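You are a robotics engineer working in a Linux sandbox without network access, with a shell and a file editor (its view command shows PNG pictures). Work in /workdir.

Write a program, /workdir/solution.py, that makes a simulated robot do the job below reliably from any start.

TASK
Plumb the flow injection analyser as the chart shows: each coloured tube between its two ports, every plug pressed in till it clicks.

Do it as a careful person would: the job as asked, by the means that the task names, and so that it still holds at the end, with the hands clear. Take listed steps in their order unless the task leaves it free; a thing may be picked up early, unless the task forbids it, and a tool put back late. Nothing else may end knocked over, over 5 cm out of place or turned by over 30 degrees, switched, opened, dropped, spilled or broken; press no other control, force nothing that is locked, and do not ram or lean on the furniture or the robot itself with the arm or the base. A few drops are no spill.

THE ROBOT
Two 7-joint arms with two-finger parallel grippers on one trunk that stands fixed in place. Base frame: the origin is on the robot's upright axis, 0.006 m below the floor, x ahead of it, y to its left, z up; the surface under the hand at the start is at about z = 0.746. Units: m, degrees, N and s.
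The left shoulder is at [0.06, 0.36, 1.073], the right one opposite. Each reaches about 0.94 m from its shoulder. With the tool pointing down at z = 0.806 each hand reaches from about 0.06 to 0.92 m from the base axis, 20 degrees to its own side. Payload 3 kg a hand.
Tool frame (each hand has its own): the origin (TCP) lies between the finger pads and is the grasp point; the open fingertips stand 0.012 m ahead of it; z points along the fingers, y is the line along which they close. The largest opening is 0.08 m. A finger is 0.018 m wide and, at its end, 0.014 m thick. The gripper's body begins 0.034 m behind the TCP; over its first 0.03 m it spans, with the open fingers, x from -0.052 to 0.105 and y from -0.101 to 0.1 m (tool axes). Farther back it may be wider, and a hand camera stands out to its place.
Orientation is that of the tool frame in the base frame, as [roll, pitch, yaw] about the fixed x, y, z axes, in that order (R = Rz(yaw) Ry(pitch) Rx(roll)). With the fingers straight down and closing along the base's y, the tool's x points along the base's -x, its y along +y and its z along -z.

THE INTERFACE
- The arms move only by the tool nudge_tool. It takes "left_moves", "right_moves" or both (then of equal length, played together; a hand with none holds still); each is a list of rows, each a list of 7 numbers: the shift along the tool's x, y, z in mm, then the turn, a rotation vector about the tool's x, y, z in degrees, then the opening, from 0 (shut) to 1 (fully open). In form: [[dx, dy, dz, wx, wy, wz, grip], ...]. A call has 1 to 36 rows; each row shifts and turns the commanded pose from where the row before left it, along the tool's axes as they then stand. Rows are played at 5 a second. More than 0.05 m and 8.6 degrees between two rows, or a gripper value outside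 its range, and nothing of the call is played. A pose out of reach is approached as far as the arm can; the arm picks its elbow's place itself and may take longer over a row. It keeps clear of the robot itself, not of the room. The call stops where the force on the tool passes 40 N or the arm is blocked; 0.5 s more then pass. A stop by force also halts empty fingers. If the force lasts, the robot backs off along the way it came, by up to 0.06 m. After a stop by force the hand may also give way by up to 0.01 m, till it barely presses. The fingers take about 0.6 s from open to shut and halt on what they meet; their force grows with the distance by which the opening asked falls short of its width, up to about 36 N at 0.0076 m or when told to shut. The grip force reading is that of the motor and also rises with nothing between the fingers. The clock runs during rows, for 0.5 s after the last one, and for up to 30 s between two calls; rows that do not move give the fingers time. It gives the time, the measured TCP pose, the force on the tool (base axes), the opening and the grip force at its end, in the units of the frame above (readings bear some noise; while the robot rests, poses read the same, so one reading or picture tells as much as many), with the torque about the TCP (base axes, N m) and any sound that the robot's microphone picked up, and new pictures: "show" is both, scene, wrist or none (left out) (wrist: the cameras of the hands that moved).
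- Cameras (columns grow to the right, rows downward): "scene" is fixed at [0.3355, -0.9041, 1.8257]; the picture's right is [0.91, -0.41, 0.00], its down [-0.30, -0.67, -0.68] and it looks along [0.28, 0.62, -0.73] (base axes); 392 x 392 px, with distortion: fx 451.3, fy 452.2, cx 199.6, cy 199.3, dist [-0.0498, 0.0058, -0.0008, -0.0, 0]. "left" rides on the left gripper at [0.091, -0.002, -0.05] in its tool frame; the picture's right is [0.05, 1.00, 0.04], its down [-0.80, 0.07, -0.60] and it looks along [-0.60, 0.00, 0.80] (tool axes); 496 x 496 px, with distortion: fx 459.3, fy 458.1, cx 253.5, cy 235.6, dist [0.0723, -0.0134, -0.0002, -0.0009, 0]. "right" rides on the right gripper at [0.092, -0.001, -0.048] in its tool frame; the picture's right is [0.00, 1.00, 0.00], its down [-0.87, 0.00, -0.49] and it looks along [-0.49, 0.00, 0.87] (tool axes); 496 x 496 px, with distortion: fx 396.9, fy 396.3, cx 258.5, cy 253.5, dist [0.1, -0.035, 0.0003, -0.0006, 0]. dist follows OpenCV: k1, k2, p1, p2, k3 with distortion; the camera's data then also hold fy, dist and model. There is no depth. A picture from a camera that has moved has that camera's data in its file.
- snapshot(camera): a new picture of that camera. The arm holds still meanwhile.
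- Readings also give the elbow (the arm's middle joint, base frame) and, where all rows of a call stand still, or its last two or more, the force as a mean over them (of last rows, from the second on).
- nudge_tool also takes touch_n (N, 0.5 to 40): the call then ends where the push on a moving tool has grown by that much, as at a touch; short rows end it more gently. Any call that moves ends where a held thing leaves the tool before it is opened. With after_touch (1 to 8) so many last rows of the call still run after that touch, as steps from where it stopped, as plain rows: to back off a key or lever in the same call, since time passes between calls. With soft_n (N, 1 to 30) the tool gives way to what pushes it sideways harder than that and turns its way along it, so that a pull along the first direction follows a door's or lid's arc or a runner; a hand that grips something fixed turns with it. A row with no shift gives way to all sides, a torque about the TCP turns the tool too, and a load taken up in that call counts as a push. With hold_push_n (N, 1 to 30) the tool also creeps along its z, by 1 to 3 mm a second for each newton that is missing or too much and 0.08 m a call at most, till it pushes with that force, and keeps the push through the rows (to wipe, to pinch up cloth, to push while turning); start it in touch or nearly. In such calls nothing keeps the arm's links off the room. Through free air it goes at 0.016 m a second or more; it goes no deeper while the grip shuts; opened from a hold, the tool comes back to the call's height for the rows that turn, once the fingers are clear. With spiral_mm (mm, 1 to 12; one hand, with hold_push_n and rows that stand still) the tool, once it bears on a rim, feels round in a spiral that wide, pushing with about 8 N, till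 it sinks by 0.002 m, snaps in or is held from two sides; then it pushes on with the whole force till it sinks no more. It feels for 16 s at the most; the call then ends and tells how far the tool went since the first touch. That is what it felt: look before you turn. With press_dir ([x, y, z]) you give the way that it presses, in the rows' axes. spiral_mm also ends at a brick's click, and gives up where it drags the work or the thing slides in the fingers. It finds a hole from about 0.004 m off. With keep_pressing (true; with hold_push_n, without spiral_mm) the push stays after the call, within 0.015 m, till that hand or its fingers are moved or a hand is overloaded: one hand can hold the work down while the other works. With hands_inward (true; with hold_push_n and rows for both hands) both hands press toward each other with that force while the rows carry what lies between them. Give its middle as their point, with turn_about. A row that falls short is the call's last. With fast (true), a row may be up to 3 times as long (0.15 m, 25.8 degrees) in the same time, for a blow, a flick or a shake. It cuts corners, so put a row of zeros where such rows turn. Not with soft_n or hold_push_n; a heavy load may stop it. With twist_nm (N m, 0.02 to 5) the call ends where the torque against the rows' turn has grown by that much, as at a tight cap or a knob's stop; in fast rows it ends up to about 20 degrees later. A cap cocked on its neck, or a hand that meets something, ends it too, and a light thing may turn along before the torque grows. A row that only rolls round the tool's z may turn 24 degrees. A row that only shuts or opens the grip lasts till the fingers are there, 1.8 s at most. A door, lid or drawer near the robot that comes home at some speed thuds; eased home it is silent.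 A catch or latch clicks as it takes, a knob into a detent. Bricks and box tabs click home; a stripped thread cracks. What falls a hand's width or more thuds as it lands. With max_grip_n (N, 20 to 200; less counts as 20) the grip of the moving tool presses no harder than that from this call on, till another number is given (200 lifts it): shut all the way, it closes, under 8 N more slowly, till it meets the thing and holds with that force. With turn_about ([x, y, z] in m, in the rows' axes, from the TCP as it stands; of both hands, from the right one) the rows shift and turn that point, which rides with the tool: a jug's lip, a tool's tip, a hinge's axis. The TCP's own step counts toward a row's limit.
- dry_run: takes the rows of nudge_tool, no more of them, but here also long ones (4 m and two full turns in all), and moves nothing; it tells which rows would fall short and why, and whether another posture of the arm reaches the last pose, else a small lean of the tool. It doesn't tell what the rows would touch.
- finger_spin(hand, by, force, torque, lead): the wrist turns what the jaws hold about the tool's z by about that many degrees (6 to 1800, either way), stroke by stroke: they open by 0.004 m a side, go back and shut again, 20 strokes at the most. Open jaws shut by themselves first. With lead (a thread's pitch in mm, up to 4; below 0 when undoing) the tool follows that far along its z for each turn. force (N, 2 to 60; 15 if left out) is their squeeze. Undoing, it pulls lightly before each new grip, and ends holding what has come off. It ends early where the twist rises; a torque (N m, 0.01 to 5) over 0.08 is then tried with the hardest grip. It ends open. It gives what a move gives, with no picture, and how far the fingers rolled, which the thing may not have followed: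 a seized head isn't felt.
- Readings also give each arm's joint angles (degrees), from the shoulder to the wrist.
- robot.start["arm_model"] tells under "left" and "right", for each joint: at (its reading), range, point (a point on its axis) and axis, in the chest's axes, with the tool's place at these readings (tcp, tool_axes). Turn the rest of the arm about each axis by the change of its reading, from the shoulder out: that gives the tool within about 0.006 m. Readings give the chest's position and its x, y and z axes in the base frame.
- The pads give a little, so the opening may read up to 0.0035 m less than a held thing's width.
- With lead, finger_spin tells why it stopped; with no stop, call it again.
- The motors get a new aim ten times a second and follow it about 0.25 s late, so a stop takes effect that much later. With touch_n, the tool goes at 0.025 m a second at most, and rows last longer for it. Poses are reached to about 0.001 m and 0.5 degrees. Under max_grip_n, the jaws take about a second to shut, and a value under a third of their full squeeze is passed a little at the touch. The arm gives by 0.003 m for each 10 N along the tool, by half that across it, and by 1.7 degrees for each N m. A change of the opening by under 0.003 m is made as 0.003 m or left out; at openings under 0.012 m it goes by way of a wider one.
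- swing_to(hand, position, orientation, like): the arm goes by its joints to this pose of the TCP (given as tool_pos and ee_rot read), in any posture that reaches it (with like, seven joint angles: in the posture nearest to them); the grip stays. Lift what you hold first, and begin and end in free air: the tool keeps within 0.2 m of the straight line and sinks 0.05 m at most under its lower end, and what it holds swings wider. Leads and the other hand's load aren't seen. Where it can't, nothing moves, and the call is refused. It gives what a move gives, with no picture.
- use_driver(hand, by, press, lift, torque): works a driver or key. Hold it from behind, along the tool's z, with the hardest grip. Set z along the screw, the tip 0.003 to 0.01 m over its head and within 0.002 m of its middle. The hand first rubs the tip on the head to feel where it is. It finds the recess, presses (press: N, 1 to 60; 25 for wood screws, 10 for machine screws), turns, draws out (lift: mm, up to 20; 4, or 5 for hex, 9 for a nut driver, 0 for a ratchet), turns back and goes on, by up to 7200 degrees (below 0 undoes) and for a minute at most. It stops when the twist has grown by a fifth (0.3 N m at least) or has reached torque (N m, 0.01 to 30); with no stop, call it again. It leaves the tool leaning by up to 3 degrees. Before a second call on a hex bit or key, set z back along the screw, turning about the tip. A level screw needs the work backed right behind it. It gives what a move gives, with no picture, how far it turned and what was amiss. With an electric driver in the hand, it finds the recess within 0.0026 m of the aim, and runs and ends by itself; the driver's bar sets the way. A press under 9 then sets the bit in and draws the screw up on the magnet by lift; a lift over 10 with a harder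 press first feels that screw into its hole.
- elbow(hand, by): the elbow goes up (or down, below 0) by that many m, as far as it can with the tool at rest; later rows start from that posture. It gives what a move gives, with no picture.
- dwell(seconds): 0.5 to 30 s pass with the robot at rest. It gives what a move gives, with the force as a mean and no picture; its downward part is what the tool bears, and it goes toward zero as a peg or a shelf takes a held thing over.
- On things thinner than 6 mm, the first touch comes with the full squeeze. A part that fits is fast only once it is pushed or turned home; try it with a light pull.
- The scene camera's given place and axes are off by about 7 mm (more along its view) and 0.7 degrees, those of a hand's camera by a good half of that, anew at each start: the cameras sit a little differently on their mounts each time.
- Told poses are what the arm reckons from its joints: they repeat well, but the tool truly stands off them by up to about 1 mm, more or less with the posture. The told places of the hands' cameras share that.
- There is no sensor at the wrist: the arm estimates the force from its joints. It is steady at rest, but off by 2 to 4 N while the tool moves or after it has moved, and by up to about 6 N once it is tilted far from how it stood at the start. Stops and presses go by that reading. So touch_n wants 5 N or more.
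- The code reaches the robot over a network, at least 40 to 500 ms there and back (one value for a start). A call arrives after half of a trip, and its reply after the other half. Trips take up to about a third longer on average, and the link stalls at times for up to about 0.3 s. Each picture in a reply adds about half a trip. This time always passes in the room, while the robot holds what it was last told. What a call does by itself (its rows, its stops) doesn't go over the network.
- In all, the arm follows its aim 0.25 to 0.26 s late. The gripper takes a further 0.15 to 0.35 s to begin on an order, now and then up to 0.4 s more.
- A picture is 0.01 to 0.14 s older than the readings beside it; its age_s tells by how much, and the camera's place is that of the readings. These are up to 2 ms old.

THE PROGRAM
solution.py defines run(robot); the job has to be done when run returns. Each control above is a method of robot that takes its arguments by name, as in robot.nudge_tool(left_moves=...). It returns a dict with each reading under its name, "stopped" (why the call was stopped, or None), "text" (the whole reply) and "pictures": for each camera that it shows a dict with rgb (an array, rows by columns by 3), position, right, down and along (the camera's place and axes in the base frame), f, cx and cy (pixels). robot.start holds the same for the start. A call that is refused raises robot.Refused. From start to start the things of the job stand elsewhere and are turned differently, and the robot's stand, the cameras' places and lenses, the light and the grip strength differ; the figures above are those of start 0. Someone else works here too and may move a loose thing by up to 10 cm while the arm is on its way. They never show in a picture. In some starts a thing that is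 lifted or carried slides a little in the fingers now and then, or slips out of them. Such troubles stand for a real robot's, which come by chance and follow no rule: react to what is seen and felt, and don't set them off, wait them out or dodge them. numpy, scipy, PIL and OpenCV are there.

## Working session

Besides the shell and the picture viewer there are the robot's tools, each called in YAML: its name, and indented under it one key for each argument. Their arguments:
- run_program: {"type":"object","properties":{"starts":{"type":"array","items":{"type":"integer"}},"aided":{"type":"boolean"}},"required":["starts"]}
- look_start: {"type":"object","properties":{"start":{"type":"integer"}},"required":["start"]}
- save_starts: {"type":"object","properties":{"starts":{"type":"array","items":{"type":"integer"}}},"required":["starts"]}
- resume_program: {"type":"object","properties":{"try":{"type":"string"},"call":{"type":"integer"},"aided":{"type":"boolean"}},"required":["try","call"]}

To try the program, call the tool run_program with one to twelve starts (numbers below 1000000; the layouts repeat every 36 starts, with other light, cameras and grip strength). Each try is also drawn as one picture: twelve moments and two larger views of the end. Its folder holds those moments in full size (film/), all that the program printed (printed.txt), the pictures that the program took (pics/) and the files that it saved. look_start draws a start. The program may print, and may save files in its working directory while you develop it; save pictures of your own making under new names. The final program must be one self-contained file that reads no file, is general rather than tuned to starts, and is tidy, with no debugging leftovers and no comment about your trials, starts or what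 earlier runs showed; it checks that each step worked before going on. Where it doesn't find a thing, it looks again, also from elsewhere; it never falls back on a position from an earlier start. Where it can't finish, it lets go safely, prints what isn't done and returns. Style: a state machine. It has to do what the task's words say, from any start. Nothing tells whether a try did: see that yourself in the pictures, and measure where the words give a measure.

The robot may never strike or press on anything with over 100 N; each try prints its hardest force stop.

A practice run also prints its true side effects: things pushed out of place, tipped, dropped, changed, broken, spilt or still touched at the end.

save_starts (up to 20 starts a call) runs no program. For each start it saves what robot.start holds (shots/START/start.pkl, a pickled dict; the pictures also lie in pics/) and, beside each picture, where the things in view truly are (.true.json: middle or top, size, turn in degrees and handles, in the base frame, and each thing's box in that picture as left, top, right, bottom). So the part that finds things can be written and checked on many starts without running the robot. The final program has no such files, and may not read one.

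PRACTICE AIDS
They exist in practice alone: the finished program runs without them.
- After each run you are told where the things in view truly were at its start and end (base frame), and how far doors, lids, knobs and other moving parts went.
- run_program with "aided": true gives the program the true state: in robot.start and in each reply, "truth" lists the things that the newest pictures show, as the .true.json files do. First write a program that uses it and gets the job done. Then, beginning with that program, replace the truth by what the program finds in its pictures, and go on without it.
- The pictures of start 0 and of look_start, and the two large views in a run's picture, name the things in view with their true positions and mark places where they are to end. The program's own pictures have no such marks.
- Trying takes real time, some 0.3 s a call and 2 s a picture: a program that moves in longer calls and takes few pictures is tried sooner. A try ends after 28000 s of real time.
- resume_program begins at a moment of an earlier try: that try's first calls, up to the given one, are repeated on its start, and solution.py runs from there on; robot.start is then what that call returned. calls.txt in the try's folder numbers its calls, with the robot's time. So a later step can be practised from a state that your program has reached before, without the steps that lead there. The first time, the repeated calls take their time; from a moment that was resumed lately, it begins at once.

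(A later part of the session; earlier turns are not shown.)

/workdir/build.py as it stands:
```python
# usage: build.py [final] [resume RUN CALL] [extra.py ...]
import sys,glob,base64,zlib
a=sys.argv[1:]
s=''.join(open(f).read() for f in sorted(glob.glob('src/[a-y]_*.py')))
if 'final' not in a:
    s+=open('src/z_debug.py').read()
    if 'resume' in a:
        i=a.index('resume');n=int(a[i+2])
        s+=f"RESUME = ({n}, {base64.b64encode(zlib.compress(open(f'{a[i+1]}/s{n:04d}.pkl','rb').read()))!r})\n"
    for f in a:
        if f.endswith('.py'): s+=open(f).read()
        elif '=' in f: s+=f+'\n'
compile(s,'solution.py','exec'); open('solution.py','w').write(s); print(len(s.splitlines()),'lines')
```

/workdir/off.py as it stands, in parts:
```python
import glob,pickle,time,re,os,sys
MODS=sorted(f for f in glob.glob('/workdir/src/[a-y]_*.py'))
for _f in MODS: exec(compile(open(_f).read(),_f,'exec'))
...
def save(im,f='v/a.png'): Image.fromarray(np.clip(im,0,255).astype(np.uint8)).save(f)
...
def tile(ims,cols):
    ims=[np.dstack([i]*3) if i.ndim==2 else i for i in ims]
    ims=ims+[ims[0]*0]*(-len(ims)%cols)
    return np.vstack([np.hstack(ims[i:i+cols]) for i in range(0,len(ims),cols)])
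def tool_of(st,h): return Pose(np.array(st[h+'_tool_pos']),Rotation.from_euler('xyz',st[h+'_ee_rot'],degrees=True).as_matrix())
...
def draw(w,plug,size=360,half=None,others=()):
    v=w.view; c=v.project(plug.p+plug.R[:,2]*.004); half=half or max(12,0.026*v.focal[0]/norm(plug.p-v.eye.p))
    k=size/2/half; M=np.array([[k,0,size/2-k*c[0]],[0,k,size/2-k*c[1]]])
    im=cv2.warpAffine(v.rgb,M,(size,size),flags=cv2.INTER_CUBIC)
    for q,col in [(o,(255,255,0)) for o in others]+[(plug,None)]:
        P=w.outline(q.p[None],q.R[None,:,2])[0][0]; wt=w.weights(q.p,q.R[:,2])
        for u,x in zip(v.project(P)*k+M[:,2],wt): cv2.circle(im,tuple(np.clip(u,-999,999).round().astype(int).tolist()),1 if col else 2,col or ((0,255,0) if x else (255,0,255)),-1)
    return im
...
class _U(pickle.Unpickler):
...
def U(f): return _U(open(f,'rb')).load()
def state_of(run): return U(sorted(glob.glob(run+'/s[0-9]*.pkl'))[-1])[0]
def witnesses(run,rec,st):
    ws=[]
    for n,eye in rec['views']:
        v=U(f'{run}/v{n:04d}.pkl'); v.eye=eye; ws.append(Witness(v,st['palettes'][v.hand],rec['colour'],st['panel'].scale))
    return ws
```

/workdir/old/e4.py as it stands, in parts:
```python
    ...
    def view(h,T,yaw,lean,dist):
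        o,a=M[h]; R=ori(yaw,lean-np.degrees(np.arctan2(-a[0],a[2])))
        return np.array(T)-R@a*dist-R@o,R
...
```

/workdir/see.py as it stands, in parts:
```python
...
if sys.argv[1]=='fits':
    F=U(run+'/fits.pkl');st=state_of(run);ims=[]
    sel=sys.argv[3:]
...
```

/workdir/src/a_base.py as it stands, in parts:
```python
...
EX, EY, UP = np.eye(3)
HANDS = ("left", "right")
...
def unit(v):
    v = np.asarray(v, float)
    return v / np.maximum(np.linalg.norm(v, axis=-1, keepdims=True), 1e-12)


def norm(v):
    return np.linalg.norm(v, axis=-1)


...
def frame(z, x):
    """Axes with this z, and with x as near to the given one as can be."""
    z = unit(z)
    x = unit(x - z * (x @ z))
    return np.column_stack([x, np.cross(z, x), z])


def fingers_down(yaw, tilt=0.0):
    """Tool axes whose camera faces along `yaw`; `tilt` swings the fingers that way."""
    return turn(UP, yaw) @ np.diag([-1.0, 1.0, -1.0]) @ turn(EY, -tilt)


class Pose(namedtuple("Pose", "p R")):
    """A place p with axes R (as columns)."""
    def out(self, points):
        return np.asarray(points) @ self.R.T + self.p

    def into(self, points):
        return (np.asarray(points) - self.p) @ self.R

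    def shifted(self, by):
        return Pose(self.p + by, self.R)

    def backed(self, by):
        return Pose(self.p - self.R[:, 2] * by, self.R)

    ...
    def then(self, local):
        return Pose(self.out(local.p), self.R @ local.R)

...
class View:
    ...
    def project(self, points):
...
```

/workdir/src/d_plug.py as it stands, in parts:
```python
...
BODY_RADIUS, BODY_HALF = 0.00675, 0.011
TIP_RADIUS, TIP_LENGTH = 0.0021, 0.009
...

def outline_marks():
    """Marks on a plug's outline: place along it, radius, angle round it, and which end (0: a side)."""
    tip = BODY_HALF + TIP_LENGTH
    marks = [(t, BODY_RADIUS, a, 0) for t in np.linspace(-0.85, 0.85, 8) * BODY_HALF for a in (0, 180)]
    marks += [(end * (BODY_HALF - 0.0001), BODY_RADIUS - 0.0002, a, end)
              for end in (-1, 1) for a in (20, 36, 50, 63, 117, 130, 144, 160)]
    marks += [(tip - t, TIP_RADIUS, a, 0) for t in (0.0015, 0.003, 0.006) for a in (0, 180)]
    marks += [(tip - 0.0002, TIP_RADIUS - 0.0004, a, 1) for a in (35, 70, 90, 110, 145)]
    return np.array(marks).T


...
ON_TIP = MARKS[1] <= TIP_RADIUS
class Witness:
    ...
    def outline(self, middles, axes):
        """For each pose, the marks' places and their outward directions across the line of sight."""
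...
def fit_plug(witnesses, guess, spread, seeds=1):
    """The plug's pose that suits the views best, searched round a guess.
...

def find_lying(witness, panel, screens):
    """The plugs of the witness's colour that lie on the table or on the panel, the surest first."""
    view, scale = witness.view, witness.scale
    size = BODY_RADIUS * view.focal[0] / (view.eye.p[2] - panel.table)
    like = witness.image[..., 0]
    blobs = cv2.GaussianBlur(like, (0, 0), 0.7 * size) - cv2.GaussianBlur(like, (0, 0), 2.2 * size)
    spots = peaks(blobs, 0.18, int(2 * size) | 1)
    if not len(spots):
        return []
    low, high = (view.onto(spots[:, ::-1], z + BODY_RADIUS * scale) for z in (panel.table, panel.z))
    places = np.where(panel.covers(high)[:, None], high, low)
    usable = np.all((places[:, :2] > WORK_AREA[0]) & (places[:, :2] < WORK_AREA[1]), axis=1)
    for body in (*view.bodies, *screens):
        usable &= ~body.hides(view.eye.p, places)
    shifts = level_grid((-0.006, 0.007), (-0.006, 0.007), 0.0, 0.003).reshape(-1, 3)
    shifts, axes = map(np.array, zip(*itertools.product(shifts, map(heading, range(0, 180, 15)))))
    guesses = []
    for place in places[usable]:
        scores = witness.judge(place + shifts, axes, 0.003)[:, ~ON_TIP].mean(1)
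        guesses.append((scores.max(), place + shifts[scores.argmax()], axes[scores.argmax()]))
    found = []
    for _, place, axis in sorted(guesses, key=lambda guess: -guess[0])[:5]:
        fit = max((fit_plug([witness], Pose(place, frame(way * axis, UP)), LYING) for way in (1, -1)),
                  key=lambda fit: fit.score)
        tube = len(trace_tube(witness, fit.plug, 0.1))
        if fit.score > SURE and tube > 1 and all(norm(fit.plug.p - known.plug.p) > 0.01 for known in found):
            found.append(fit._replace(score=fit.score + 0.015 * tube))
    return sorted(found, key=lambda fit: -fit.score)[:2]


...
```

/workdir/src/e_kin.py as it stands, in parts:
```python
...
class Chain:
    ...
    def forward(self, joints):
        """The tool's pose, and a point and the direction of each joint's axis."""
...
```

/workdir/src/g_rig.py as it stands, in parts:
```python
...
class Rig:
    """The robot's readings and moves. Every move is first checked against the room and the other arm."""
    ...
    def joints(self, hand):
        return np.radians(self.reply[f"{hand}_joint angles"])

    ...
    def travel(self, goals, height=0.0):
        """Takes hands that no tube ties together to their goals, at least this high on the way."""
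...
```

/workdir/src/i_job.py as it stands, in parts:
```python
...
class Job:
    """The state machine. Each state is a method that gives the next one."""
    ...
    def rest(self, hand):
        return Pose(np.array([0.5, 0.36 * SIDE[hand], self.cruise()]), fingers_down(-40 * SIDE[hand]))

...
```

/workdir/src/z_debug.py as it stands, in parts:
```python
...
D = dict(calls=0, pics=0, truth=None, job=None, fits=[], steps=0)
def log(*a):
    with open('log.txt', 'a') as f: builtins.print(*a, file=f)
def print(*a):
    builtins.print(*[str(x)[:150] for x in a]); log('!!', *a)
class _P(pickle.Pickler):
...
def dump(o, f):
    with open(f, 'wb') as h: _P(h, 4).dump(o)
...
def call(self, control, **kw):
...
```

```bash
cd /workdir && for s in 0 3 7 15 20 22; do echo "start $s"; grep -E "^     l \[0.(4[89]|50)[0-9 ]* 0.3[56]" runs/011_start$s/log.txt | sed -E 's/.*q\[(-?[0-9]+), (-?[0-9]+), (-?[0-9]+).*/\3/' | uniq | tr '\n' ' '; echo -n "| R "; grep -E "^     r \[ 0.(4[89]|50)[0-9 ]* -0.3[56]" runs/011_start$s/log.txt | sed -E 's/.*q\[(-?[0-9]+), (-?[0-9]+), (-?[0-9]+).*/\3/' | uniq| tr '\n' ' '; echo; done; grep -h -B4 -E "^!!.*(fell short|stopped in row)" runs/011_start*/log.txt | grep -v "^--" | grep -v "     off" | sed -E 's/ F\[[^]]*\]//; s/the commanded pose.*//; s/holds.*plan/plan/' | cut -c1-190 | head -64; python - <<'E'
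from off import *
v=U('runs/011_start22/v0106.pkl'); print([t for t in v.truth if 'blue l' in t['name']][0])
E
```

```text
start 0
8 7 20 33 2 3 2 | R -5 -4 -124 -27 -26 24 18 38 
start 3
8 5 -10 -121 -119 -118 | R -5 10 -37 -1 44 53 52 
start 7
12 13 18 26 | R -5 8 -38 -32 -4 -23 
start 15
11 12 -23 52 | R -6 12 26 18 19 20 -15 -23 
start 20
3 2 -128 -2 -30 -29 -25 -27 18 19 16 10 8 9 6 14 13 12 14 12 18 15 16 15 13 10 8 6 -22 -20 | R -4 40 38 50 36 
start 22
14 13 9 54 | R -5 -33 -119 
     l [0.4999 0.3608 1.1192] yaw -40 tilt 0.2 w 0.0403 g 0.0 q[2, -21, -2, 133, -1, 68, -39] dq 0
     r [ 0.3606 -0.2512  1.0192] yaw 40 tilt 0.2 w 0.0124 g 33.9 q[-114, 52, 135, 160, -37, 68, 10] dq 127
#400 t=684.1 [1359s] nudge_tool 21  ['stops so far: 1', "stopped in row 19 (right hand): the arm was blocked (arm near the robot's body); 
     r [ 0.36   -0.3574  0.8108] yaw 40 tilt 0.2 w 0.0122 g 34.2 q[-87, 4, 78, 171, -30, 9, -19] dq 85
!! green, put_down: stopped in row 19 (right hand): the arm was blocked (arm near the robot's body); 
     l [0.5001 0.36   1.1195] yaw -40 tilt 0.1 w 0.0401 g 0.0 q[33, -24, -30, 133, -12, 69, -30] dq 30
     r [ 0.36   -0.2491  1.0197] yaw 40 tilt 0.0 w 0.0122 g 33.6 q[-120, 48, 140, 161, -32, 64, 6] dq 132
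#458 t=795.7 [1590s] nudge_tool 21  ['stops so far: 2', "stopped in row 19 (right hand): the arm was blocked (arm near the robot's body); 
     r [ 0.3585 -0.3571  0.8113] yaw 40 tilt 0.3 w 0.0122 g 34.6 q[-91, 4, 83, 172, -28, 9, -21] dq 90
!! green, put_down: stopped in row 19 (right hand): the arm was blocked (arm near the robot's body); 
     l [0.4995 0.3606 1.1185] yaw -40 tilt 0.1 w 0.0401 g 0.1 q[32, -24, -29, 133, -12, 68, -30] dq 29
     r [ 0.3598 -0.2497  1.0184] yaw 40 tilt 0.1 w 0.0122 g 34.2 q[-121, 48, 141, 161, -32, 64, 6] dq 133
#463 t=809.1 [1620s] nudge_tool 21  ['stops so far: 3', "stopped in row 19 (right hand): the arm was blocked (arm near the robot's body); 
     r [ 0.3596 -0.3591  0.8089] yaw 40 tilt 0.4 w 0.0122 g 34.2 q[-80, 4, 71, 172, -29, 8, -20] dq 79
!! green, put_down: stopped in row 19 (right hand): the arm was blocked (arm near the robot's body); 
     r [ 0.7603 -0.2644  0.929 ] yaw 126 tilt 1.0 w 0.0124 g 33.9 q[-136, -47, 132, 86, 37, 62, -138] dq 133
#688 t=1217.9 [2454s] nudge_tool 10  ['left hand out of reach, approached as far as the arm can: row 7 (row 7: the arm would meet the other arm; short by 0.009 m and 0.0 degrees)', 'stops so
     l [ 0.7387 -0.1186  0.9393] yaw -70 tilt 33.8 w 0.03 g 0.0 q[18, 51, 22, 74, 9, 31, -48] dq 1
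     r [ 0.7616 -0.265   0.8557] yaw 126 tilt 1.3 w 0.0124 g 34.0 q[-153, -45, 157, 88, 20, 50, -130] dq 150
!! purple, bring_second: an arm fell short
     r [ 0.7605 -0.2644  0.9286] yaw 126 tilt 0.8 w 0.0124 g 33.3 q[-142, -43, 142, 87, 29, 60, -134] dq 139
#693 t=1226.7 [2473s] nudge_tool 10  ['stops so far: 4', 'stopped in row 8 (left hand): the arm was blocked (arm near the other arm); 
     l [ 0.737  -0.1216  0.9371] yaw -70 tilt 33.2 w 0.03 g 0.0 q[18, 51, 22, 74, 8, 32, -48] dq 1
     r [ 0.7611 -0.2653  0.8597] yaw 126 tilt 1.2 w 0.0124 g 34.1 q[-140, -51, 139, 87, 37, 55, -138] dq 137
!! purple, bring_second: stopped in row 8 (left hand): the arm was blocked (arm near the other arm); 
== yellow change_hands after call 184 t=354.8 plan (3.0, 'left', [((1, 1), -90, 0), ((0, 1), -86, 0)])
#185 t=357.2 [643s] nudge_tool 10  ['stopped in row 8 (left hand): the held thing left the tool; 
     l [0.4502 0.0438 1.0269] yaw -90 tilt 5.0 w 0.0 g 33.1 q[24, -3, 16, 128, -4, 58, -48] dq 0
     r [ 0.4505 -0.0765  1.0568] yaw 74 tilt 65.8 w 0.0124 g 42.7 q[35, -18, -7, 152, 101, 40, -130] dq 5
!! yellow, change_hands: stopped in row 8 (left hand): the held thing left the tool; 
     r [ 0.706  -0.0949  0.8667] yaw 116 tilt 0.1 w 0.012 g 31.9 q[34, 41, -14, 91, 12, 50, -101] dq 29
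#288 t=479.3 [980s] nudge_tool 9  ['left hand out of reach, approached as far as the arm can: row 7 (row 7: the arm would meet the other arm; short by 0.009 m and 0.0 degrees)']
     l [0.6514 0.0193 0.9299] yaw -70 tilt 21.6 w 0.0299 g 0.1 q[13, 27, 16, 109, 15, 29, -55] dq 3
     r [ 0.7054 -0.0958  0.8247] yaw 116 tilt 0.1 w 0.012 g 32.2 q[22, 44, 0, 91, 0, 45, -94] dq 15
!! red, bring_second: an arm fell short
#525 look left
     fit73 v[525, 523] 0.84 [0.96 0.73] d=[1.  0.1 0.4] lean=[-5.   1.5] at [0.8092 0.351  0.7426] tilt 90.9 TRUE err [ 0.7 -0.6  1.6] tilt 90
#526 t=882.9 [1818s] nudge_tool 6  ['stops so far: 1, the hardest at 40 N', 'stopped in row 2 (left hand): the force on the tool passed its limit at 40 N (the readings are from after the sto
     l [0.8265 0.3537 0.7953] yaw -165 tilt 1.6 w 0.0244 g 0.1 q[22, 70, -39, 59, 41, 65, -180] dq 52
!! purple, pick: stopped in row 2 (left hand): the force on the tool passed its limit at 40 N (the readings are from after the stop); 
#534 look left
     fit74 v[534, 532] 0.83 [0.97 0.7 ] d=[0.2 0.4 0.3] lean=[-5.7  2.4] at [0.8087 0.351  0.7418] tilt 90.1 TRUE err [ 0.1 -0.6  0.8] tilt 90
#535 t=897.8 [1831s] nudge_tool 6  ['stops so far: 2, the hardest at 40 N', 'stopped in row 3 (left hand): the force on the tool passed its limit at 40 N (the readings are from after the sto
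     l [0.8242 0.3564 0.7903] yaw -165 tilt 2.2 w 0.0252 g 0.0 q[22, 70, -38, 59, 41, 65, -180] dq 51
!! purple, pick: stopped in row 3 (left hand): the force on the tool passed its limit at 40 N (the readings are from after the stop); 
#543 look left
     fit75 v[543, 541] 0.83 [0.97 0.69] d=[0.4 0.2 0.4] lean=[-5.7  2.4] at [0.8088 0.351  0.742 ] tilt 90.6 TRUE err [ 0.3 -0.6  1.1] tilt 90
#544 t=913.0 [1844s] nudge_tool 6  ['stops so far: 3, the hardest at 40 N', 'stopped in row 5 (left hand): the force on the tool passed its limit at 40 N (the readings are from after the sto
     l [0.8252 0.3544 0.7769] yaw -165 tilt 3.9 w 0.0252 g 0.0 q[19, 72, -36, 54, 39, 67, -179] dq 49
!! purple, pick: stopped in row 5 (left hand): the force on the tool passed its limit at 40 N (the readings are from after the stop); 
     r [0.7065 0.0323 0.8937] yaw 165 tilt 2.0 w 0.0123 g 36.1 q[28, 51, 4, 67, -2, 64, -132] dq 16
#566 t=1027.8 [2403s] nudge_tool 9  ['heard: pop']
     l [0.6693 0.141  0.9254] yaw -70 tilt 35.5 w 0.0301 g 0.1 q[-20, 27, 39, 118, 34, 23, -87] dq 19
     r [0.7289 0.0224 0.8401] yaw 164 tilt 2.2 w 0.0126 g 36.1 q[28, 56, 3, 67, -5, 56, -131] dq 17
!! green, bring_second: an arm fell short
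{'name': 'blue luer plug', 'centre': [0.793, 0.117, 0.807], 'size': [0.014, 0.014, 0.036], 'yaw': 28.0, 'tilt': 2, 'foot_top_z': [0.788, 0.825]}
```

```bash
cd /workdir && cat > t_comp.py <<'E'
from off import *
from scipy.optimize import nnls
def nums(s): return np.array([float(x) for x in re.findall(r'-?\d+\.?\d*',s)])
A=[];b=[];E=[]
for run in sorted(glob.glob('runs/011*')):
    ch=state_of(run)['rig'].chains
    for blk in open(run+'/log.txt').read().split('\n== '):
        if blk.split()[1]!='press' or 'limit' in blk: continue
        mouth=nums(blk.split('mouth')[1].split('\n')[0])
        R=[(l[5],nums(l.split(']')[0]),nums(l.split('F[')[1].split(']')[0]),nums(l.split('q[')[1].split(']')[0])) for l in blk.split('\n') if ' yaw ' in l][:-1]
        if 'spiral' in blk: R=R[1:]; mouth[:2]=R[0][1][:2]
        if len(R)<4: continue
        c=ch['left' if R[0][0]=='l' else 'right'];tool,pts,ax=c.forward(np.radians(R[0][3]));J=np.cross(ax,tool.p-pts)
        cmd=R[0][1].copy()
        rad=unit((tool.p-pts[0])*[1,1,0]);Q=np.array([rad,np.cross(UP,rad),UP])
        for p,q in zip(R,R[1:]):
            cmd+=(mouth-p[1])*[1,1,0]-UP*(.003 if p[2][2]<24 else .002)
        F=q[2]-R[0][2]*.5
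        A.append((J*(J@F)[:,None]).T);b.append(q[1]-cmd);E.append([norm((tool.p-pts[0])[:2]),*Q@F,*1000*Q@(q[1]-cmd)])
E=np.array(E);x,_=nnls(np.vstack(A),np.concatenate(b));print(len(A),'1/k',x,'rms',1000*(np.vstack(A)@x-np.concatenate(b)).reshape(-1,3).std(0))
for lo,hi in((0,.66),(.66,.74),(.74,1)):
    e=E[(E[:,0]>lo)&(E[:,0]<hi)];K=np.linalg.lstsq(e[:,4:],e[:,1:4],rcond=None)[0].T;C=np.linalg.inv(K)
    print(lo,len(e),'K',K.round(2).tolist(),'C z',C[:,2].round(3),'res',(e[:,4:]@K.T-e[:,1:4]).std(0).round(1))
E
python t_comp.py
```

```text
108 1/k [    0.0004     0.0013     0.0009     0.         0.         0.     60501.2908] rms [2.1733 2.4252 3.8277]
0 36 K [[2.86, 0.21, -0.85], [0.16, 1.34, -0.02], [-1.07, 0.1, 2.2]] C z [ 0.159 -0.011  0.532] res [1.8 1.3 2.1]
0.66 46 K [[1.83, 0.11, -0.7], [1.11, 0.8, -0.1], [-2.91, 1.24, 2.17]] C z [ 0.927 -0.998  2.273] res [2.2 2.  3.1]
0.74 26 K [[2.26, -0.29, -0.6], [0.04, 1.24, -0.02], [-0.12, 0.18, 1.61]] C z [0.17  0.007 0.633] res [2.3 1.1 1. ]
```

```bash
cd /workdir && cat > ed.py <<'E'
class F:
    def __init__(s,n): s.n='/workdir/src/'+n+'.py'; s.s=open(s.n).read()
    def __enter__(s): return s
    def __exit__(s,t,*a):
        if t is None: open(s.n,'w').write(s.s)
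    def rep(s,a,b,all=False):
        assert s.s.count(a)>=1 and (all or s.s.count(a)==1),(s.s.count(a),a)
        s.s=s.s.replace(a,b)
    def between(s,a,b,new):
        assert s.s.count(a)==1,(s.s.count(a),a)
        i=s.s.index(a);j=s.s.index(b,i+1) if b else len(s.s);s.s=s.s[:i]+new+s.s[j:]
E
python - <<'E'
from ed import F
with F('d_plug') as f:
    f.rep('''        rgb = cv2.GaussianBlur(view.rgb.astype(np.float32), (0, 0), 0.7)
''','''        self.rgb = rgb = cv2.GaussianBlur(view.rgb.astype(np.float32), (0, 0), 0.7)
''')
    f.rep('''        return np.where(ON_TIP, tip, body)
''','''        return np.where(ON_TIP, tip, body)

    def pixels(self, plug):
        return self.view.project(self.outline(plug.p[None], plug.R[None, :, 2])[0][0])

    def edges(self, plug, reach):
        """For each mark, the picture's edge within `reach` pixels: its place, its normal and its weight."""
        places, outward = (part[0] for part in self.outline(plug.p[None], plug.R[None, :, 2]))
        pixels = self.view.project(places)
        normals = unit(self.view.project(places + 0.0005 * outward) - pixels)
        offsets = np.arange(-60, 61) / 10
        lines = np.clip(pixels[:, None] + offsets[:, None] * normals[:, None], -10, 2000).astype(np.float32)
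        profiles = cv2.remap(self.rgb, lines[..., 0], lines[..., 1], cv2.INTER_CUBIC, borderMode=cv2.BORDER_REPLICATE)
        slopes = norm(ndimage.gaussian_filter1d(profiles, 3, axis=1, order=1)) * 10
        crests = slopes * (slopes == ndimage.maximum_filter1d(slopes, 9, axis=1))
        crests = crests / (crests + 8) * np.exp(-(offsets / reach) ** 2)
        weights = crests.max(1) * self.weights(plug.p, plug.R[:, 2])
        return pixels + offsets[crests.argmax(1), None] * normals, normals, weights
''')
E
cat > t_dims.py <<'E'
from off import *
G=fit_plug.__globals__
def setdims(r,h,t,tr):
    G.update(BODY_RADIUS=r,BODY_HALF=h,TIP_LENGTH=t,TIP_RADIUS=tr); G['MARKS']=G['outline_marks']()
D0=np.array([.0066,.0105,.0095,.002])
for run in sorted(glob.glob('runs/'+sys.argv[1])):
    F=U(run+'/fits.pkl');st=state_of(run);out=[];ims=[]
    for i,r in enumerate(F):
        if min(r['fit'].scores)<.45 or r['state'] not in sys.argv[2:]: continue
        ws=witnesses(run,r,st);g=r['fit'].plug
        def pose(x):
            setdims(*(D0+x[5:9]*.001)); return Pose(g.out(x[:3]*.001),frame(g.R@[x[3]*.05,x[4]*.05,1],g.R[:,0]))
        x=np.zeros(11)
        for reach in(3,2,1.5):
            E=[w.edges(pose(x),reach) for w in ws]
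            def res(x):
                p=pose(x);return np.concatenate([((w.pixels(p)+k*x[9:]-e[0])*e[1]).sum(1)*e[2]/.3 for k,(w,e) in enumerate(zip(ws,E))]+[x*.3])
            x=least_squares(res,x,loss='cauchy').x
        out.append(1000*D0+x[5:9])
    print(run,round(ws[0].scale,3),len(out),np.median(out,0).round(2),'iqr',np.subtract(*np.percentile(out,[75,25],axis=0)).round(2))
E
python t_dims.py '011*' line_up; python t_dims.py '011*' catch; python t_dims.py '011*' pick
python - <<'E'
from off import *
ims=[]
for run,i,k in(('011_start22',41,0),('011_start0',45,0),('011_start0',36,0)):
    run='runs/'+run;r=U(run+'/fits.pkl')[i];w=witnesses(run,r,state_of(run))[k];ims.append(draw(w,r['fit'].plug,480))
save(tile(ims,3))
E
```

```text
runs/011_start0 0.98 27 [ 6.7  10.88  9.06  2.08] iqr [0.24 0.38 0.37 0.07]
runs/011_start15 0.922 31 [ 6.75 10.9   9.12  2.09] iqr [0.16 0.71 0.55 0.05]
runs/011_start20 0.963 19 [ 6.7  11.01  8.92  2.1 ] iqr [0.07 0.14 0.29 0.03]
runs/011_start22 0.971 10 [ 6.7  10.99  9.18  1.93] iqr [0.09 0.15 0.58 0.17]
runs/011_start3 0.934 12 [ 6.74 10.93  8.97  2.05] iqr [0.2  0.38 0.65 0.18]
runs/011_start7 0.962 44 [ 6.67 10.91  9.06  2.03] iqr [0.13 1.02 0.7  0.14]
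runs/011_start0 0.98 20 [ 6.73 11.15  8.71  2.21] iqr [0.2  0.41 0.82 0.05]
runs/011_start15 0.922 29 [ 6.75 11.04  8.96  2.14] iqr [0.19 0.35 0.61 0.22]
runs/011_start20 0.963 50 [ 6.73 11.19  8.71  2.17] iqr [0.21 0.43 1.2  0.12]
runs/011_start22 0.971 19 [ 6.74 11.    9.26  2.13] iqr [0.11 0.36 0.67 0.14]
runs/011_start3 0.934 17 [ 6.8  10.94  8.91  2.14] iqr [0.09 0.46 0.67 0.09]
runs/011_start7 0.962 20 [ 6.63 11.    8.26  2.27] iqr [0.27 0.34 1.01 0.16]
runs/011_start0 0.98 15 [ 6.85 10.91  8.61  2.11] iqr [0.08 0.11 0.67 0.06]
runs/011_start15 0.922 16 [ 6.81 10.81  9.06  2.11] iqr [0.12 0.24 0.54 0.03]
runs/011_start20 0.963 20 [ 6.86 10.76  9.22  2.07] iqr [0.19 0.41 0.87 0.07]
numpy/_core/fromnumeric.py:3860: RuntimeWarning: Mean of empty slice.
  return _methods._mean(a, axis=axis, dtype=dtype,
numpy/_core/_methods.py:144: RuntimeWarning: invalid value encountered in scalar divide
  ret = ret.dtype.type(ret / rcount)
Traceback (most recent call last):
  File "/workdir/t_dims.py", line 20, in <module>
    print(run,round(ws[0].scale,3),len(out),np.median(out,0).round(2),'iqr',np.subtract(*np.percentile(out,[75,25],axis=0)).round(2))
                                                                                         ~~~~~~~~~~~~~^^^^^^^^^^^^^^^^^^^^
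IndexError: index -1 is out of bounds for axis 0 with size 0
```

View /workdir/v/a.png

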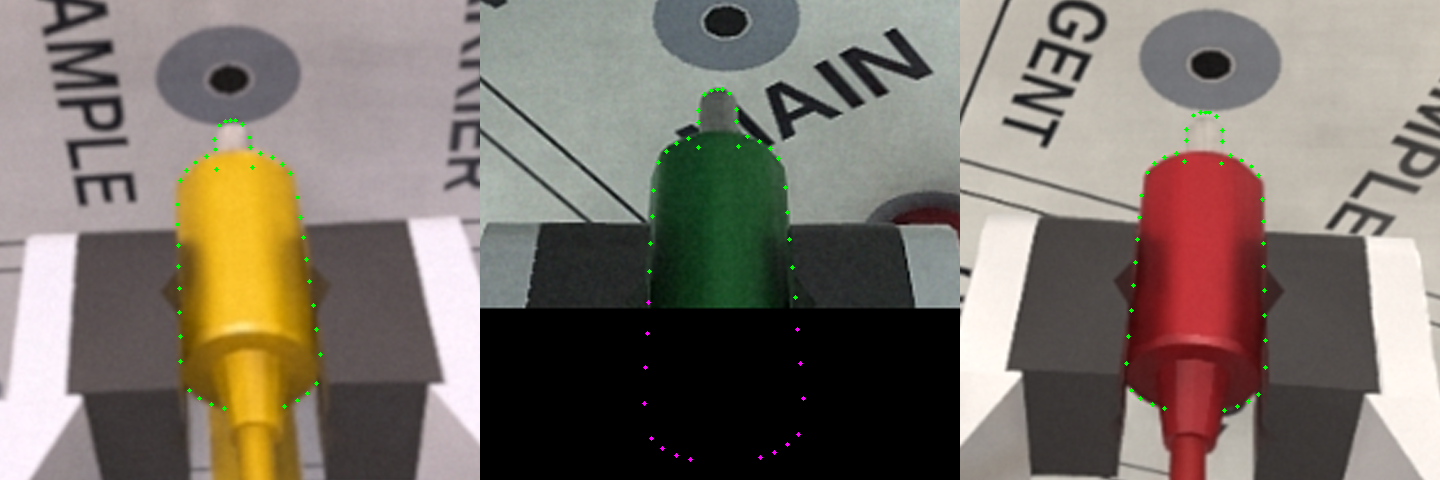

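```bash
cd /workdir && python - <<'E'
from ed import F
with F('d_plug') as f:
    f.rep('''def find_lying(''','''def sharpen(witnesses, plug, slack):
    """Sets a roughly fitted plug on the pictures' edges; the later views may be off by about `slack`."""
    def posed(x):
        return Pose(plug.out(0.002 * x[:3]), frame(plug.R @ [0.1 * x[3], 0.1 * x[4], 1.0], plug.R[:, 0]))

    def misses(x):
        out = [x]
        for later, witness, (pixels, normals, weights) in zip(range(len(edges)), witnesses, edges):
            seen = witness.pixels(posed(x).shifted(slack * x[5:8] * bool(later)))
            out.append((((seen - pixels) * normals).sum(1) + 0.2 * x[8 + later]) * weights / 0.4)
        return np.concatenate(out)

    x = np.zeros(8 + len(witnesses))
    for reach in (4.0, 2.5, 1.5):
        edges = [witness.edges(posed(x), reach) for witness in witnesses]
        x = least_squares(misses, x, loss="cauchy", f_scale=reach / 1.5, max_nfev=20).x
    return posed(x)


def find_lying(''')
E
cat > t_sh.py <<'E'
from off import *
import subprocess
for run in sorted(glob.glob('runs/'+sys.argv[1])):
    F=U(run+'/fits.pkl');st=state_of(run);print(run)
    for l in subprocess.run(['python','pr.py',run[5:],'0',sys.argv[2]],capture_output=True,text=True).stdout.split('\n')[1:-1]:
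        i=int(l.split()[2][3:]);r=F[i];ws=witnesses(run,r,st);g=r['fit'].plug;t=time.time();p=sharpen(ws,g,.0003)
        h=ws[0].view.hand;tool=tool_of(ws[0].view.state,h)
        print(l.split()[0],l.split()[1],i,'dtip',(1000*(p.backed(-.02).p-g.backed(-.02).p)).round(1),'dlean',np.degrees(p.R[:,2]@g.R[:,:2]).round(1),'in tool',(1000*tool.into(p.p)).round(1),np.degrees(p.R[:,2]@tool.R[:,:2]).round(1),'o'+l.split(' o')[-1])
E
python t_sh.py 011_start22 400; python t_sh.py 011_start0 545
```

```text
runs/011_start22
blu79 l 11 dtip [-0.2  0.4  0.2] dlean [ 0.6 -0.1] in tool [ 0.9 -0.4 11.3] [ 7.9 -0.2] o(0.5,-0.4) 1.4 3.1/10 8.4/16 OK
blu105 l 15 dtip [ 0.   0.2 -0.2] dlean [ 2.1 -0. ] in tool [ 0.2 -0.4  9.7] [ 1.8 -0.6] o(0.0,-0.1) 0.5 0.5/12 0.7/16 X
blu118 l 16 dtip [-0.   0.2 -0. ] dlean [ 1.1 -0.3] in tool [ 0.3 -0.5 10.3] [ 2.9 -0.7] o(0.4,-0.4) 1.6 4.5/12 6.6/32 X
blu136 l 17 dtip [ 0.1 -0.4 -0.2] dlean [-0.1 -0. ] in tool [-0.   0.7 10.1] [1.9 0.1] o(0.4,-0.1) 0.8 3.1/11 8.1/14 OK
yel210 l 30 dtip [ 0.2 -0.4 -0.3] dlean [1.  0.9] in tool [-1.3  0.1 11.5] [ 0.5 -0. ] o(0.4,0.0) 0.2 0.8/14 X
yel222 l 31 dtip [ 0.1 -0.6 -0.3] dlean [0.2 0.2] in tool [-1.5  0.1 11.3] [ 0.6 -0.8] o(0.1,-0.2) 0.2 2.8/11 7.9/21 OK
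yel249 l 36 dtip [ 0.4 -2.2  0.1] dlean [-7.1  0.9] in tool [-1.1  0.6 11. ] [-0.2  1. ] o(0.6,0.3) 0.0 0.1/15 X
yel261 l 37 dtip [ 0.2 -1.6  0.3] dlean [-5.3  0.5] in tool [-0.9  0.3 11.3] [0.9 0.7] o(0.2,-0.2) 0.3 3.4/12 4.9/33 X
yel278 l 38 dtip [ 0.1 -1.5  0.3] dlean [-4.6  0. ] in tool [-1.3  0.8 10.7] [-0.5  0.1] o(0.2,0.4) 0.1 0.1/14 X
yel289 l 39 dtip [ 0.2 -1.2  0.1] dlean [-3.8  0.5] in tool [-1.1  0.4 11.5] [1.5 0.6] o(-0.3,-0.6) 0.2 3.6/11 4.5/34 X
yel311 l 40 dtip [-0.  -1.5  0.4] dlean [-4.9 -0.3] in tool [-1.5  0.5 11.4] [-5.  -0.3] o(0.5,0.1) 0.7 0.7/16 X
yel323 l 41 dtip [ 0.2 -0.5  0. ] dlean [-1.4  0.4] in tool [-1.6  0.7 11.2] [-3.7  0.2] o(0.5,0.3) 0.9 3.2/12 7.0/16 OK
runs/011_start0
blu49 l 6 dtip [-0.3  0.6 -0.9] dlean [ 5.1 -0.7] in tool [0.6 0.2 9.2] [-2.2 -0.4] o(0.4,-0.8) 0.9 2.0/10 7.4/17 OK
blu75 l 11 dtip [ 0.5  1.2 -0.3] dlean [5.9 0. ] in tool [-2.3  0.1 12.4] [4.3 0.1] o(-0.2,0.5) -0.2 -0.1/13 X
blu86 l 12 dtip [-0.1 -0.2 -0.4] dlean [ 0.6 -0. ] in tool [-2.8 -0.1 12.3] [ 6.1 -0.7] o(0.3,-0.3) 1.2 4.4/10 9.0/15 OK
yel128 l 20 dtip [ 0.2 -0.3 -0.4] dlean [1.6 0.7] in tool [ 0.4 -0.3  9.6] [-1.5  1. ] o(-0.3,0.2) 1.1 1.1/13 X
yel139 l 21 dtip [ 0.  -0.4 -0.5] dlean [1.5 0.2] in tool [ 0.3 -0.3  9.6] [-2.   0.4] o(0.2,0.0) 1.1 5.0/13 11.1/22 OK
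yel167 l 26 dtip [ 0.1 -0.3  0. ] dlean [-0.9  0.1] in tool [ 0.7 -0.1 11.5] [0. 0.] o(0.2,0.1) 1.5 3.6/13 8.1/17 OK
red222 l 33 dtip [ 0.2 -0.1 -0.3] dlean [1.4 0.3] in tool [ 1.  -0.  10.7] [-1.   0.3] o(0.7,0.3) 0.5 2.8/12 8.1/18 OK
red248 l 36 dtip [ 0.1 -0.1 -0.1] dlean [0.4 0. ] in tool [ 0.1  0.5 11.1] [ 5.2 -0.9] o(0.2,0.4) 1.1 4.1/13 8.1/15 OK
gre291 r 42 dtip [-0.  -0.3 -0.1] dlean [1.2 0.2] in tool [-1.2 -0.   9.3] [-0.9 -0.3] o(-0.1,0.4) 2.2 3.7/14 8.4/16 OK
gre316 r 45 dtip [-0.1 -0.3  0.1] dlean [-0.2  1.9] in tool [-0.3 -0.7 10.2] [1.2 0.8] o(0.2,-0.6) 1.4 3.2/12 8.8/17 OK
ora360 l 51 dtip [-0.  -0.3 -0.3] dlean [ 1.  -0.6] in tool [-0.6 -0.  10.7] [0.6 0.2] o(0.4,-0.4) 1.3 3.9/14 8.8/16 OK
pur505 r 68 dtip [ 0.   0.6 -0.4] dlean [-2.2  0.2] in tool [-0.5 -0.5  9.5] [ 0.2 -0.2] o(0.1,-0.5) 1.9 4.1/14 8.1/17 OK
pur530 r 71 dtip [ 0.   0.1 -0.2] dlean [-1.2 -0.2] in tool [ 0.3 -0.   9.7] [1.4 0.3] o(0.0,-0.2) 0.7 0.9/13 X
pur541 r 72 dtip [ 0.   0.1 -0.3] dlean [-0.7  0.1] in tool [ 0.  -0.2 10.2] [1.3 0.3] o(0.1,0.3) 1.2 4.6/12 11.6/33 X
```

```bash
cd /workdir && python - <<'E'
from ed import F
with F('z_debug') as f:
    f.rep('''    builtins.print(*[str(x)[:150] for x in a]); log('!!', *a)''','''    D['n'] = D.get('n', 0) + 1; log('!!', *a)
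    if 'plumbed' in str(a[0]): builtins.print(*a, f"({D['n'] - 1} setbacks)")''')
    f.rep("_move = Rig.move",'''_play = Rig.play
def play(self, steps, **k):
    a = {h: (self.pose(h), self.joints(h)) for h in HANDS}; r = _play(self, steps, **k)
    with open('moves.pkl', 'ab') as f: _P(f, 4).dump((D['calls'], a, steps, {h: (self.pose(h), self.joints(h)) for h in HANDS}, r))
    return r
Rig.play = play
_move = Rig.move''')
    f.rep("rep = self.rig.reply; self.rig.reply = None","rep = self.rig.reply; self.rig.reply = {k: x for k, x in rep.items() if k not in ('pictures', 'arm_model', 'truth')}")
E
cat > x1.py <<'E'
def run(robot):
    D['robot']=robot; job=Job(robot); rig=job.rig; h='left'
    def el(name): log('@',name,rig.reply['time'],np.degrees(rig.joints(h)).round().tolist(),rig.reply[h+'_elbow'],rig.pose(h).p,[x for x in rig.reply['text'].split('\n') if not x.startswith(('left_','right_','chest','time'))])
    def tryit(name,c,**k):
        try: rig.call(c,hand=h,**k); el(name)
        except Setback as e: log('@',name,e)
    def swing(name,p,q=None):
        q=rig.chains[h].reach(p) if q is None else q
        tryit(name+str(np.degrees(q).round().tolist()),'swing_to',position=p.p.tolist(),orientation=Rotation.from_matrix(p.R).as_euler('xyz',degrees=True).tolist(),like=np.degrees(q).tolist())
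    rig.travel({x:job.rest(x) for x in HANDS}); el('rest')
    P=[Pose(np.array([.47,.03,1.0]),fingers_down(-62,107)),Pose(np.array([.66,.23,1.0]),fingers_down(-94,48)),Pose(np.array([.45,0,1.2]),fingers_down(-90,-5)),Pose(np.array([.45,.02,1.12]),fingers_down(90,-58)),Pose(np.array([.7,0,.9]),fingers_down(-150))]
    for i in (0,1): rig.travel({h:P[i]}); el(f'P{i}')
    tryit('elbow+.3','elbow',by=.3); tryit('elbow+.3','elbow',by=.3); tryit('elbow-.03','elbow',by=-.03); tryit('elbow+.02','elbow',by=.02)
    swing('same',rig.pose(h))
    for i in (2,3,4,0):
        rig.travel({h:P[i]}); el(f'P{i}'); tryit('elbow+.1','elbow',by=.1)
    swing('rest',job.rest(h))
    for i in (3,2,4,0): swing(f'P{i}',P[i])
    swing('rest',job.rest(h)); swing('rest',job.rest(h))
    r=robot.dry_run(left_moves=[[0,0,10,0,0,0,1]]); log('@',{k:v for k,v in r.items() if k!='truth'})
    r=robot.snapshot(camera=h); log('@',list(r))
E
python build.py x1.py
```

```text
1726 lines
```

run_program:
  starts: [22]
  aided: true

```text
start 22: the program ran to its end; ended at 76 s after 25 calls; force stops 0; side effects: none; picture: runs/013_start22/film.png
truly, at the start (base frame, m): blue tube middle [0.801, -0.319, 0.735]; blue luer plug middle [0.845, -0.261, 0.739], turned -56.0 degrees; blue luer plug middle [0.871, -0.301, 0.739], turned -56.0 degrees; yellow tube middle [0.682, -0.293, 0.735]; yellow luer plug middle [0.736, -0.244, 0.739], turned -68.0 degrees; yellow luer plug middle [0.754, -0.289, 0.739], turned -68.0 degrees; red tube middle [0.854, 0.296, 0.735]; red luer plug middle [0.926, 0.292, 0.739], turned -113.0 degrees; red luer plug middle [0.907, 0.248, 0.739], turned -113.0 degrees; green tube middle [0.571, 0.219, 0.735]; green luer plug middle [0.623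, 0.269, 0.739], turned -66.0 degrees; green luer plug middle [0.643, 0.226, 0.739], turned -66.0 degrees; orange tube middle [0.751, -0.442, 0.735]; orange luer plug middle [0.805, -0.394, 0.739], turned -68.0 degrees; orange luer plug middle [0.823, -0.439, 0.739], turned -68.0 degrees; purple tube middle [0.856, 0.41, 0.735]
truly, at the end (base frame, m): blue tube middle [0.801, -0.319, 0.735]; blue luer plug middle [0.845, -0.261, 0.739], turned -56.0 degrees; blue luer plug middle [0.871, -0.301, 0.739], turned -56.0 degrees; yellow tube middle [0.682, -0.293, 0.735]; yellow luer plug middle [0.736, -0.244, 0.739], turned -68.0 degrees; yellow luer plug middle [0.754, -0.289, 0.739], turned -68.0 degrees; red tube middle [0.854, 0.296, 0.735]; red luer plug middle [0.926, 0.292, 0.739], turned -113.0 degrees; red luer plug middle [0.907, 0.248, 0.739], turned -113.0 degrees; green tube middle [0.571, 0.219, 0.735]; green luer plug middle [0.623, 0.269, 0.739], turned -66.0 degrees; green luer plug middle [0.643, 0.226, 0.739], turned -66.0 degrees; orange tube middle [0.751, -0.442, 0.735]; orange luer plug middle [0.805, -0.394, 0.739], turned -68.0 degrees; orange luer plug middle [0.823, -0.439, 0.739], turned -68.0 degrees; purple tube middle [0.856, 0.41, 0.735]
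```

```bash
cd /workdir && grep '^@' runs/013_start22/log.txt | sed 's/\.0,/,/g; s/, /,/g' | cut -c1-300
```

```text
@ rest 2.5 [3,-20,-2,134,-1,66,-39.0] [0.0268,0.3649,1.3979] [0.4996 0.3599 1.1101] ["left joints allow a turn about the tool's z of: [180,-210.0]","right joints allow a turn about the tool's z of: [210,-180.0]"]
@ P0 7.8 [53,11,-26,154,148,96,-167.0] [0.1708,0.274,1.368] [0.4712 0.0303 1.0009] ["left joints allow a turn about the tool's z of: [40,-290.0]"]
@ P1 11.3 [40,26,-45,108,68,80,-128.0] [0.2431,0.2848,1.3331] [0.6592 0.2305 1.0001] ["left joints allow a turn about the tool's z of: [80,-250.0]"]
@ elbow+.3 12.8 [33,23,-38,108,65,77,-127.0] [0.2429,0.3011,1.3369] [0.6602 0.2303 0.9998] ['left hand out of reach,approached as far as the arm can: row 1']
@ elbow+.3 14.3 [16,20,-18,109,58,72,-125.0] [0.2409,0.3341,1.3429] [0.6601 0.2305 0.9999] ['left hand out of reach,approached as far as the arm can: row 1']
@ elbow-.03 16.2 [50,32,-59,107,74,87,-130.0] [0.247,0.2492,1.3172] [0.6602 0.23   0.9997] []
@ elbow+.02 17.7 [41,26,-47,108,68,81,-129.0] [0.2439,0.28,1.3311] [0.6601 0.2307 0.9998] []
@ same[-13,19,15,110,49,65,-120.0] 20.4 [-13,19,15,110,49,65,-120.0] [0.24,0.3799,1.344] [0.6608 0.2306 1.0002] []
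@ P2 23.9 [7,-5,35,104,-1,84,-48.0] [0.0941,0.3078,1.394] [0.4488 0.0007 1.2011] ["left joints allow a turn about the tool's z of: [160,-210.0]"]
@ elbow+.1 25.1 [7,-5,35,104,-1,84,-48.0] [0.0941,0.3078,1.394] [0.4489 0.0007 1.2009] ['left hand out of reach,approached as far as the arm can: row 1']
@ P3 31.4 [1,-18,26,140,80,57,69.0] [0.0299,0.324,1.396] [0.4499 0.0209 1.1195] ["left joints allow a turn about the tool's z of: [270,-50.0]"]
@ elbow+.1 32.5 [1,-18,26,140,80,57,69.0] [0.0299,0.324,1.396] [0.4499 0.0209 1.1194] ['left hand out of reach,approached as far as the arm can: row 1']
@ P4 40.4 [9,48,28,78,-24,60,-109.0] [0.332,0.2759,1.232] [ 0.6998 -0.0006  0.9003] ["left joints allow a turn about the tool's z of: [110,-250.0]"]
@ elbow+.1 41.7 [14,46,22,78,-18,59,-111.0] [0.326,0.264,1.237] [ 0.7    -0.0003  0.9004] ['left hand out of reach,approached as far as the arm can: row 1']
@ P0 48.7 [-20,15,43,152,139,88,-177.0] [0.212,0.355,1.3619] [0.4696 0.03   0.9995] ["left joints allow a turn about the tool's z of: [30,-340.0]"]
@ elbow+.1 50.4 [6,11,19,153,143,92,-173.0] [0.196,0.3201,1.3669] [0.47   0.0309 0.9997] ['left hand out of reach,approached as far as the arm can: row 1']
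@ rest[-1,-20,1,134,0,66,-40.0] 54.7 [-1,-21,1,135,1,66,-41.0] [0.0261,0.3572,1.3979] [0.4995 0.36   1.1101] []
@ P3[17,-17,12,140,77,53,70.0] 58.4 [15,-17,14,140,78,53,70.0] [0.041,0.344,1.399] [0.45   0.02   1.1201] []
@ P2[25,-4,18,103,-3,84,-46.0] 62.1 [23,-4,20,103,-2,84,-46.0] [0.101,0.3111,1.393] [ 0.4501 -0.0003  1.1998] []
@ P4[13,46,22,78,-18,59,-111.0] 64.7 [14,46,22,78,-18,59,-112.0] [0.3261,0.265,1.2378] [ 0.6998 -0.0001  0.8997] []
@ P0[17,11,8,153,144,93,-172.0] 69.6 [15,11,10,153,144,93,-172.0] [0.19,0.3109,1.368] [0.4703 0.0304 1.0004] []
@ rest[-1,-20,1,134,0,66,-40.0] 74.0 [-1,-20,1,134,1,66,-40.0] [0.027,0.3581,1.398] [0.4997 0.3598 1.1102] []
@ rest[-1,-20,1,134,0,66,-40.0] 75.1 [-1,-20,1,134,1,66,-40.0] [0.027,0.3581,1.398] [0.4999 0.3601 1.1101] []
@ {'stopped': None,'text': 'every row is in reach','every row is in reach': '','pictures': {}}
@ ['stopped','text','taken','truth','pictures']
```

```bash
cd /workdir && cat >> off.py <<'E'
def moves(run):
    f=open(run+'/moves.pkl','rb');out=[]
    while True:
        try: out.append(_U(f).load())
        except EOFError: return out
E
cat > t_null.py <<'E'
from off import *
ch=state_of('runs/011_start22')['rig'].chains
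print(np.degrees([ch['left'].low,ch['left'].high,ch['left'].home]).round())
M=moves('runs/013_start22')
def sim(c,q,rows,g,margin,W,gl):
    pose=c.forward(q)[0]
    for r in rows:
        pose=pose.then(Pose(r[:3]/1000,Rotation.from_rotvec(r[3:],degrees=True).as_matrix()))
        for it in range(4):
            tool,pts,ax=c.forward(q);spin=pose.R@tool.R.T
            miss=np.concatenate([pose.p-tool.p,.15*(spin-spin.T)[[2,0,1],[1,2,0]]]);J=np.vstack([np.cross(ax,tool.p-pts).T,.3*ax.T])
            inv=W[:,None]*J.T@np.linalg.inv(J*W@J.T+1e-4*np.eye(6))
            d=gl*(np.clip(q,c.low+margin,c.high-margin)-q)+g*(c.home-q)
            q=np.clip(q+inv@miss+(d-inv@J@d)*(it<1),c.low,c.high)
    return q
for n,a,steps,b,_ in M:
    c=ch['left'];print(n,np.degrees(a['left'][1][[0,2]]).round(),'->',np.degrees(b['left'][1][[0,2]]).round(),*[np.degrees(sim(c,a['left'][1],steps['left'],g,.15,np.ones(7),.5)[[0,2]]).round() for g in(0,.01,.03)])
E
python t_null.py
```

```text
[[-164.  -99. -164.    6. -164.  -33. -209.]
 [ 164.   99.  164.  174.  164.  179.  119.]
 [   7.    9.    5.  107.   -1.   64.   12.]]
1 [7. 5.] -> [ 3. -2.] [ 2. -2.] [ 2. -2.] [ 3. -2.]
2 [ 3. -2.] -> [ 53. -26.] [ 59. -32.] [ 55. -28.] [ 49. -22.]
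3 [ 53. -26.] -> [ 40. -45.] [ 39. -44.] [ 34. -39.] [ 26. -29.]
9 [-13.  15.] -> [ 7. 35.] [ 7. 35.] [ 8. 34.] [11. 32.]
11 [ 7. 35.] -> [ 1. 26.] [ 1. 26.] [ 6. 22.] [12. 16.]
13 [ 1. 26.] -> [ 9. 28.] [ 9. 28.] [10. 26.] [11. 25.]
15 [14. 22.] -> [-20.  43.] [-53.  63.] [-53.  63.] [-53.  63.]
```

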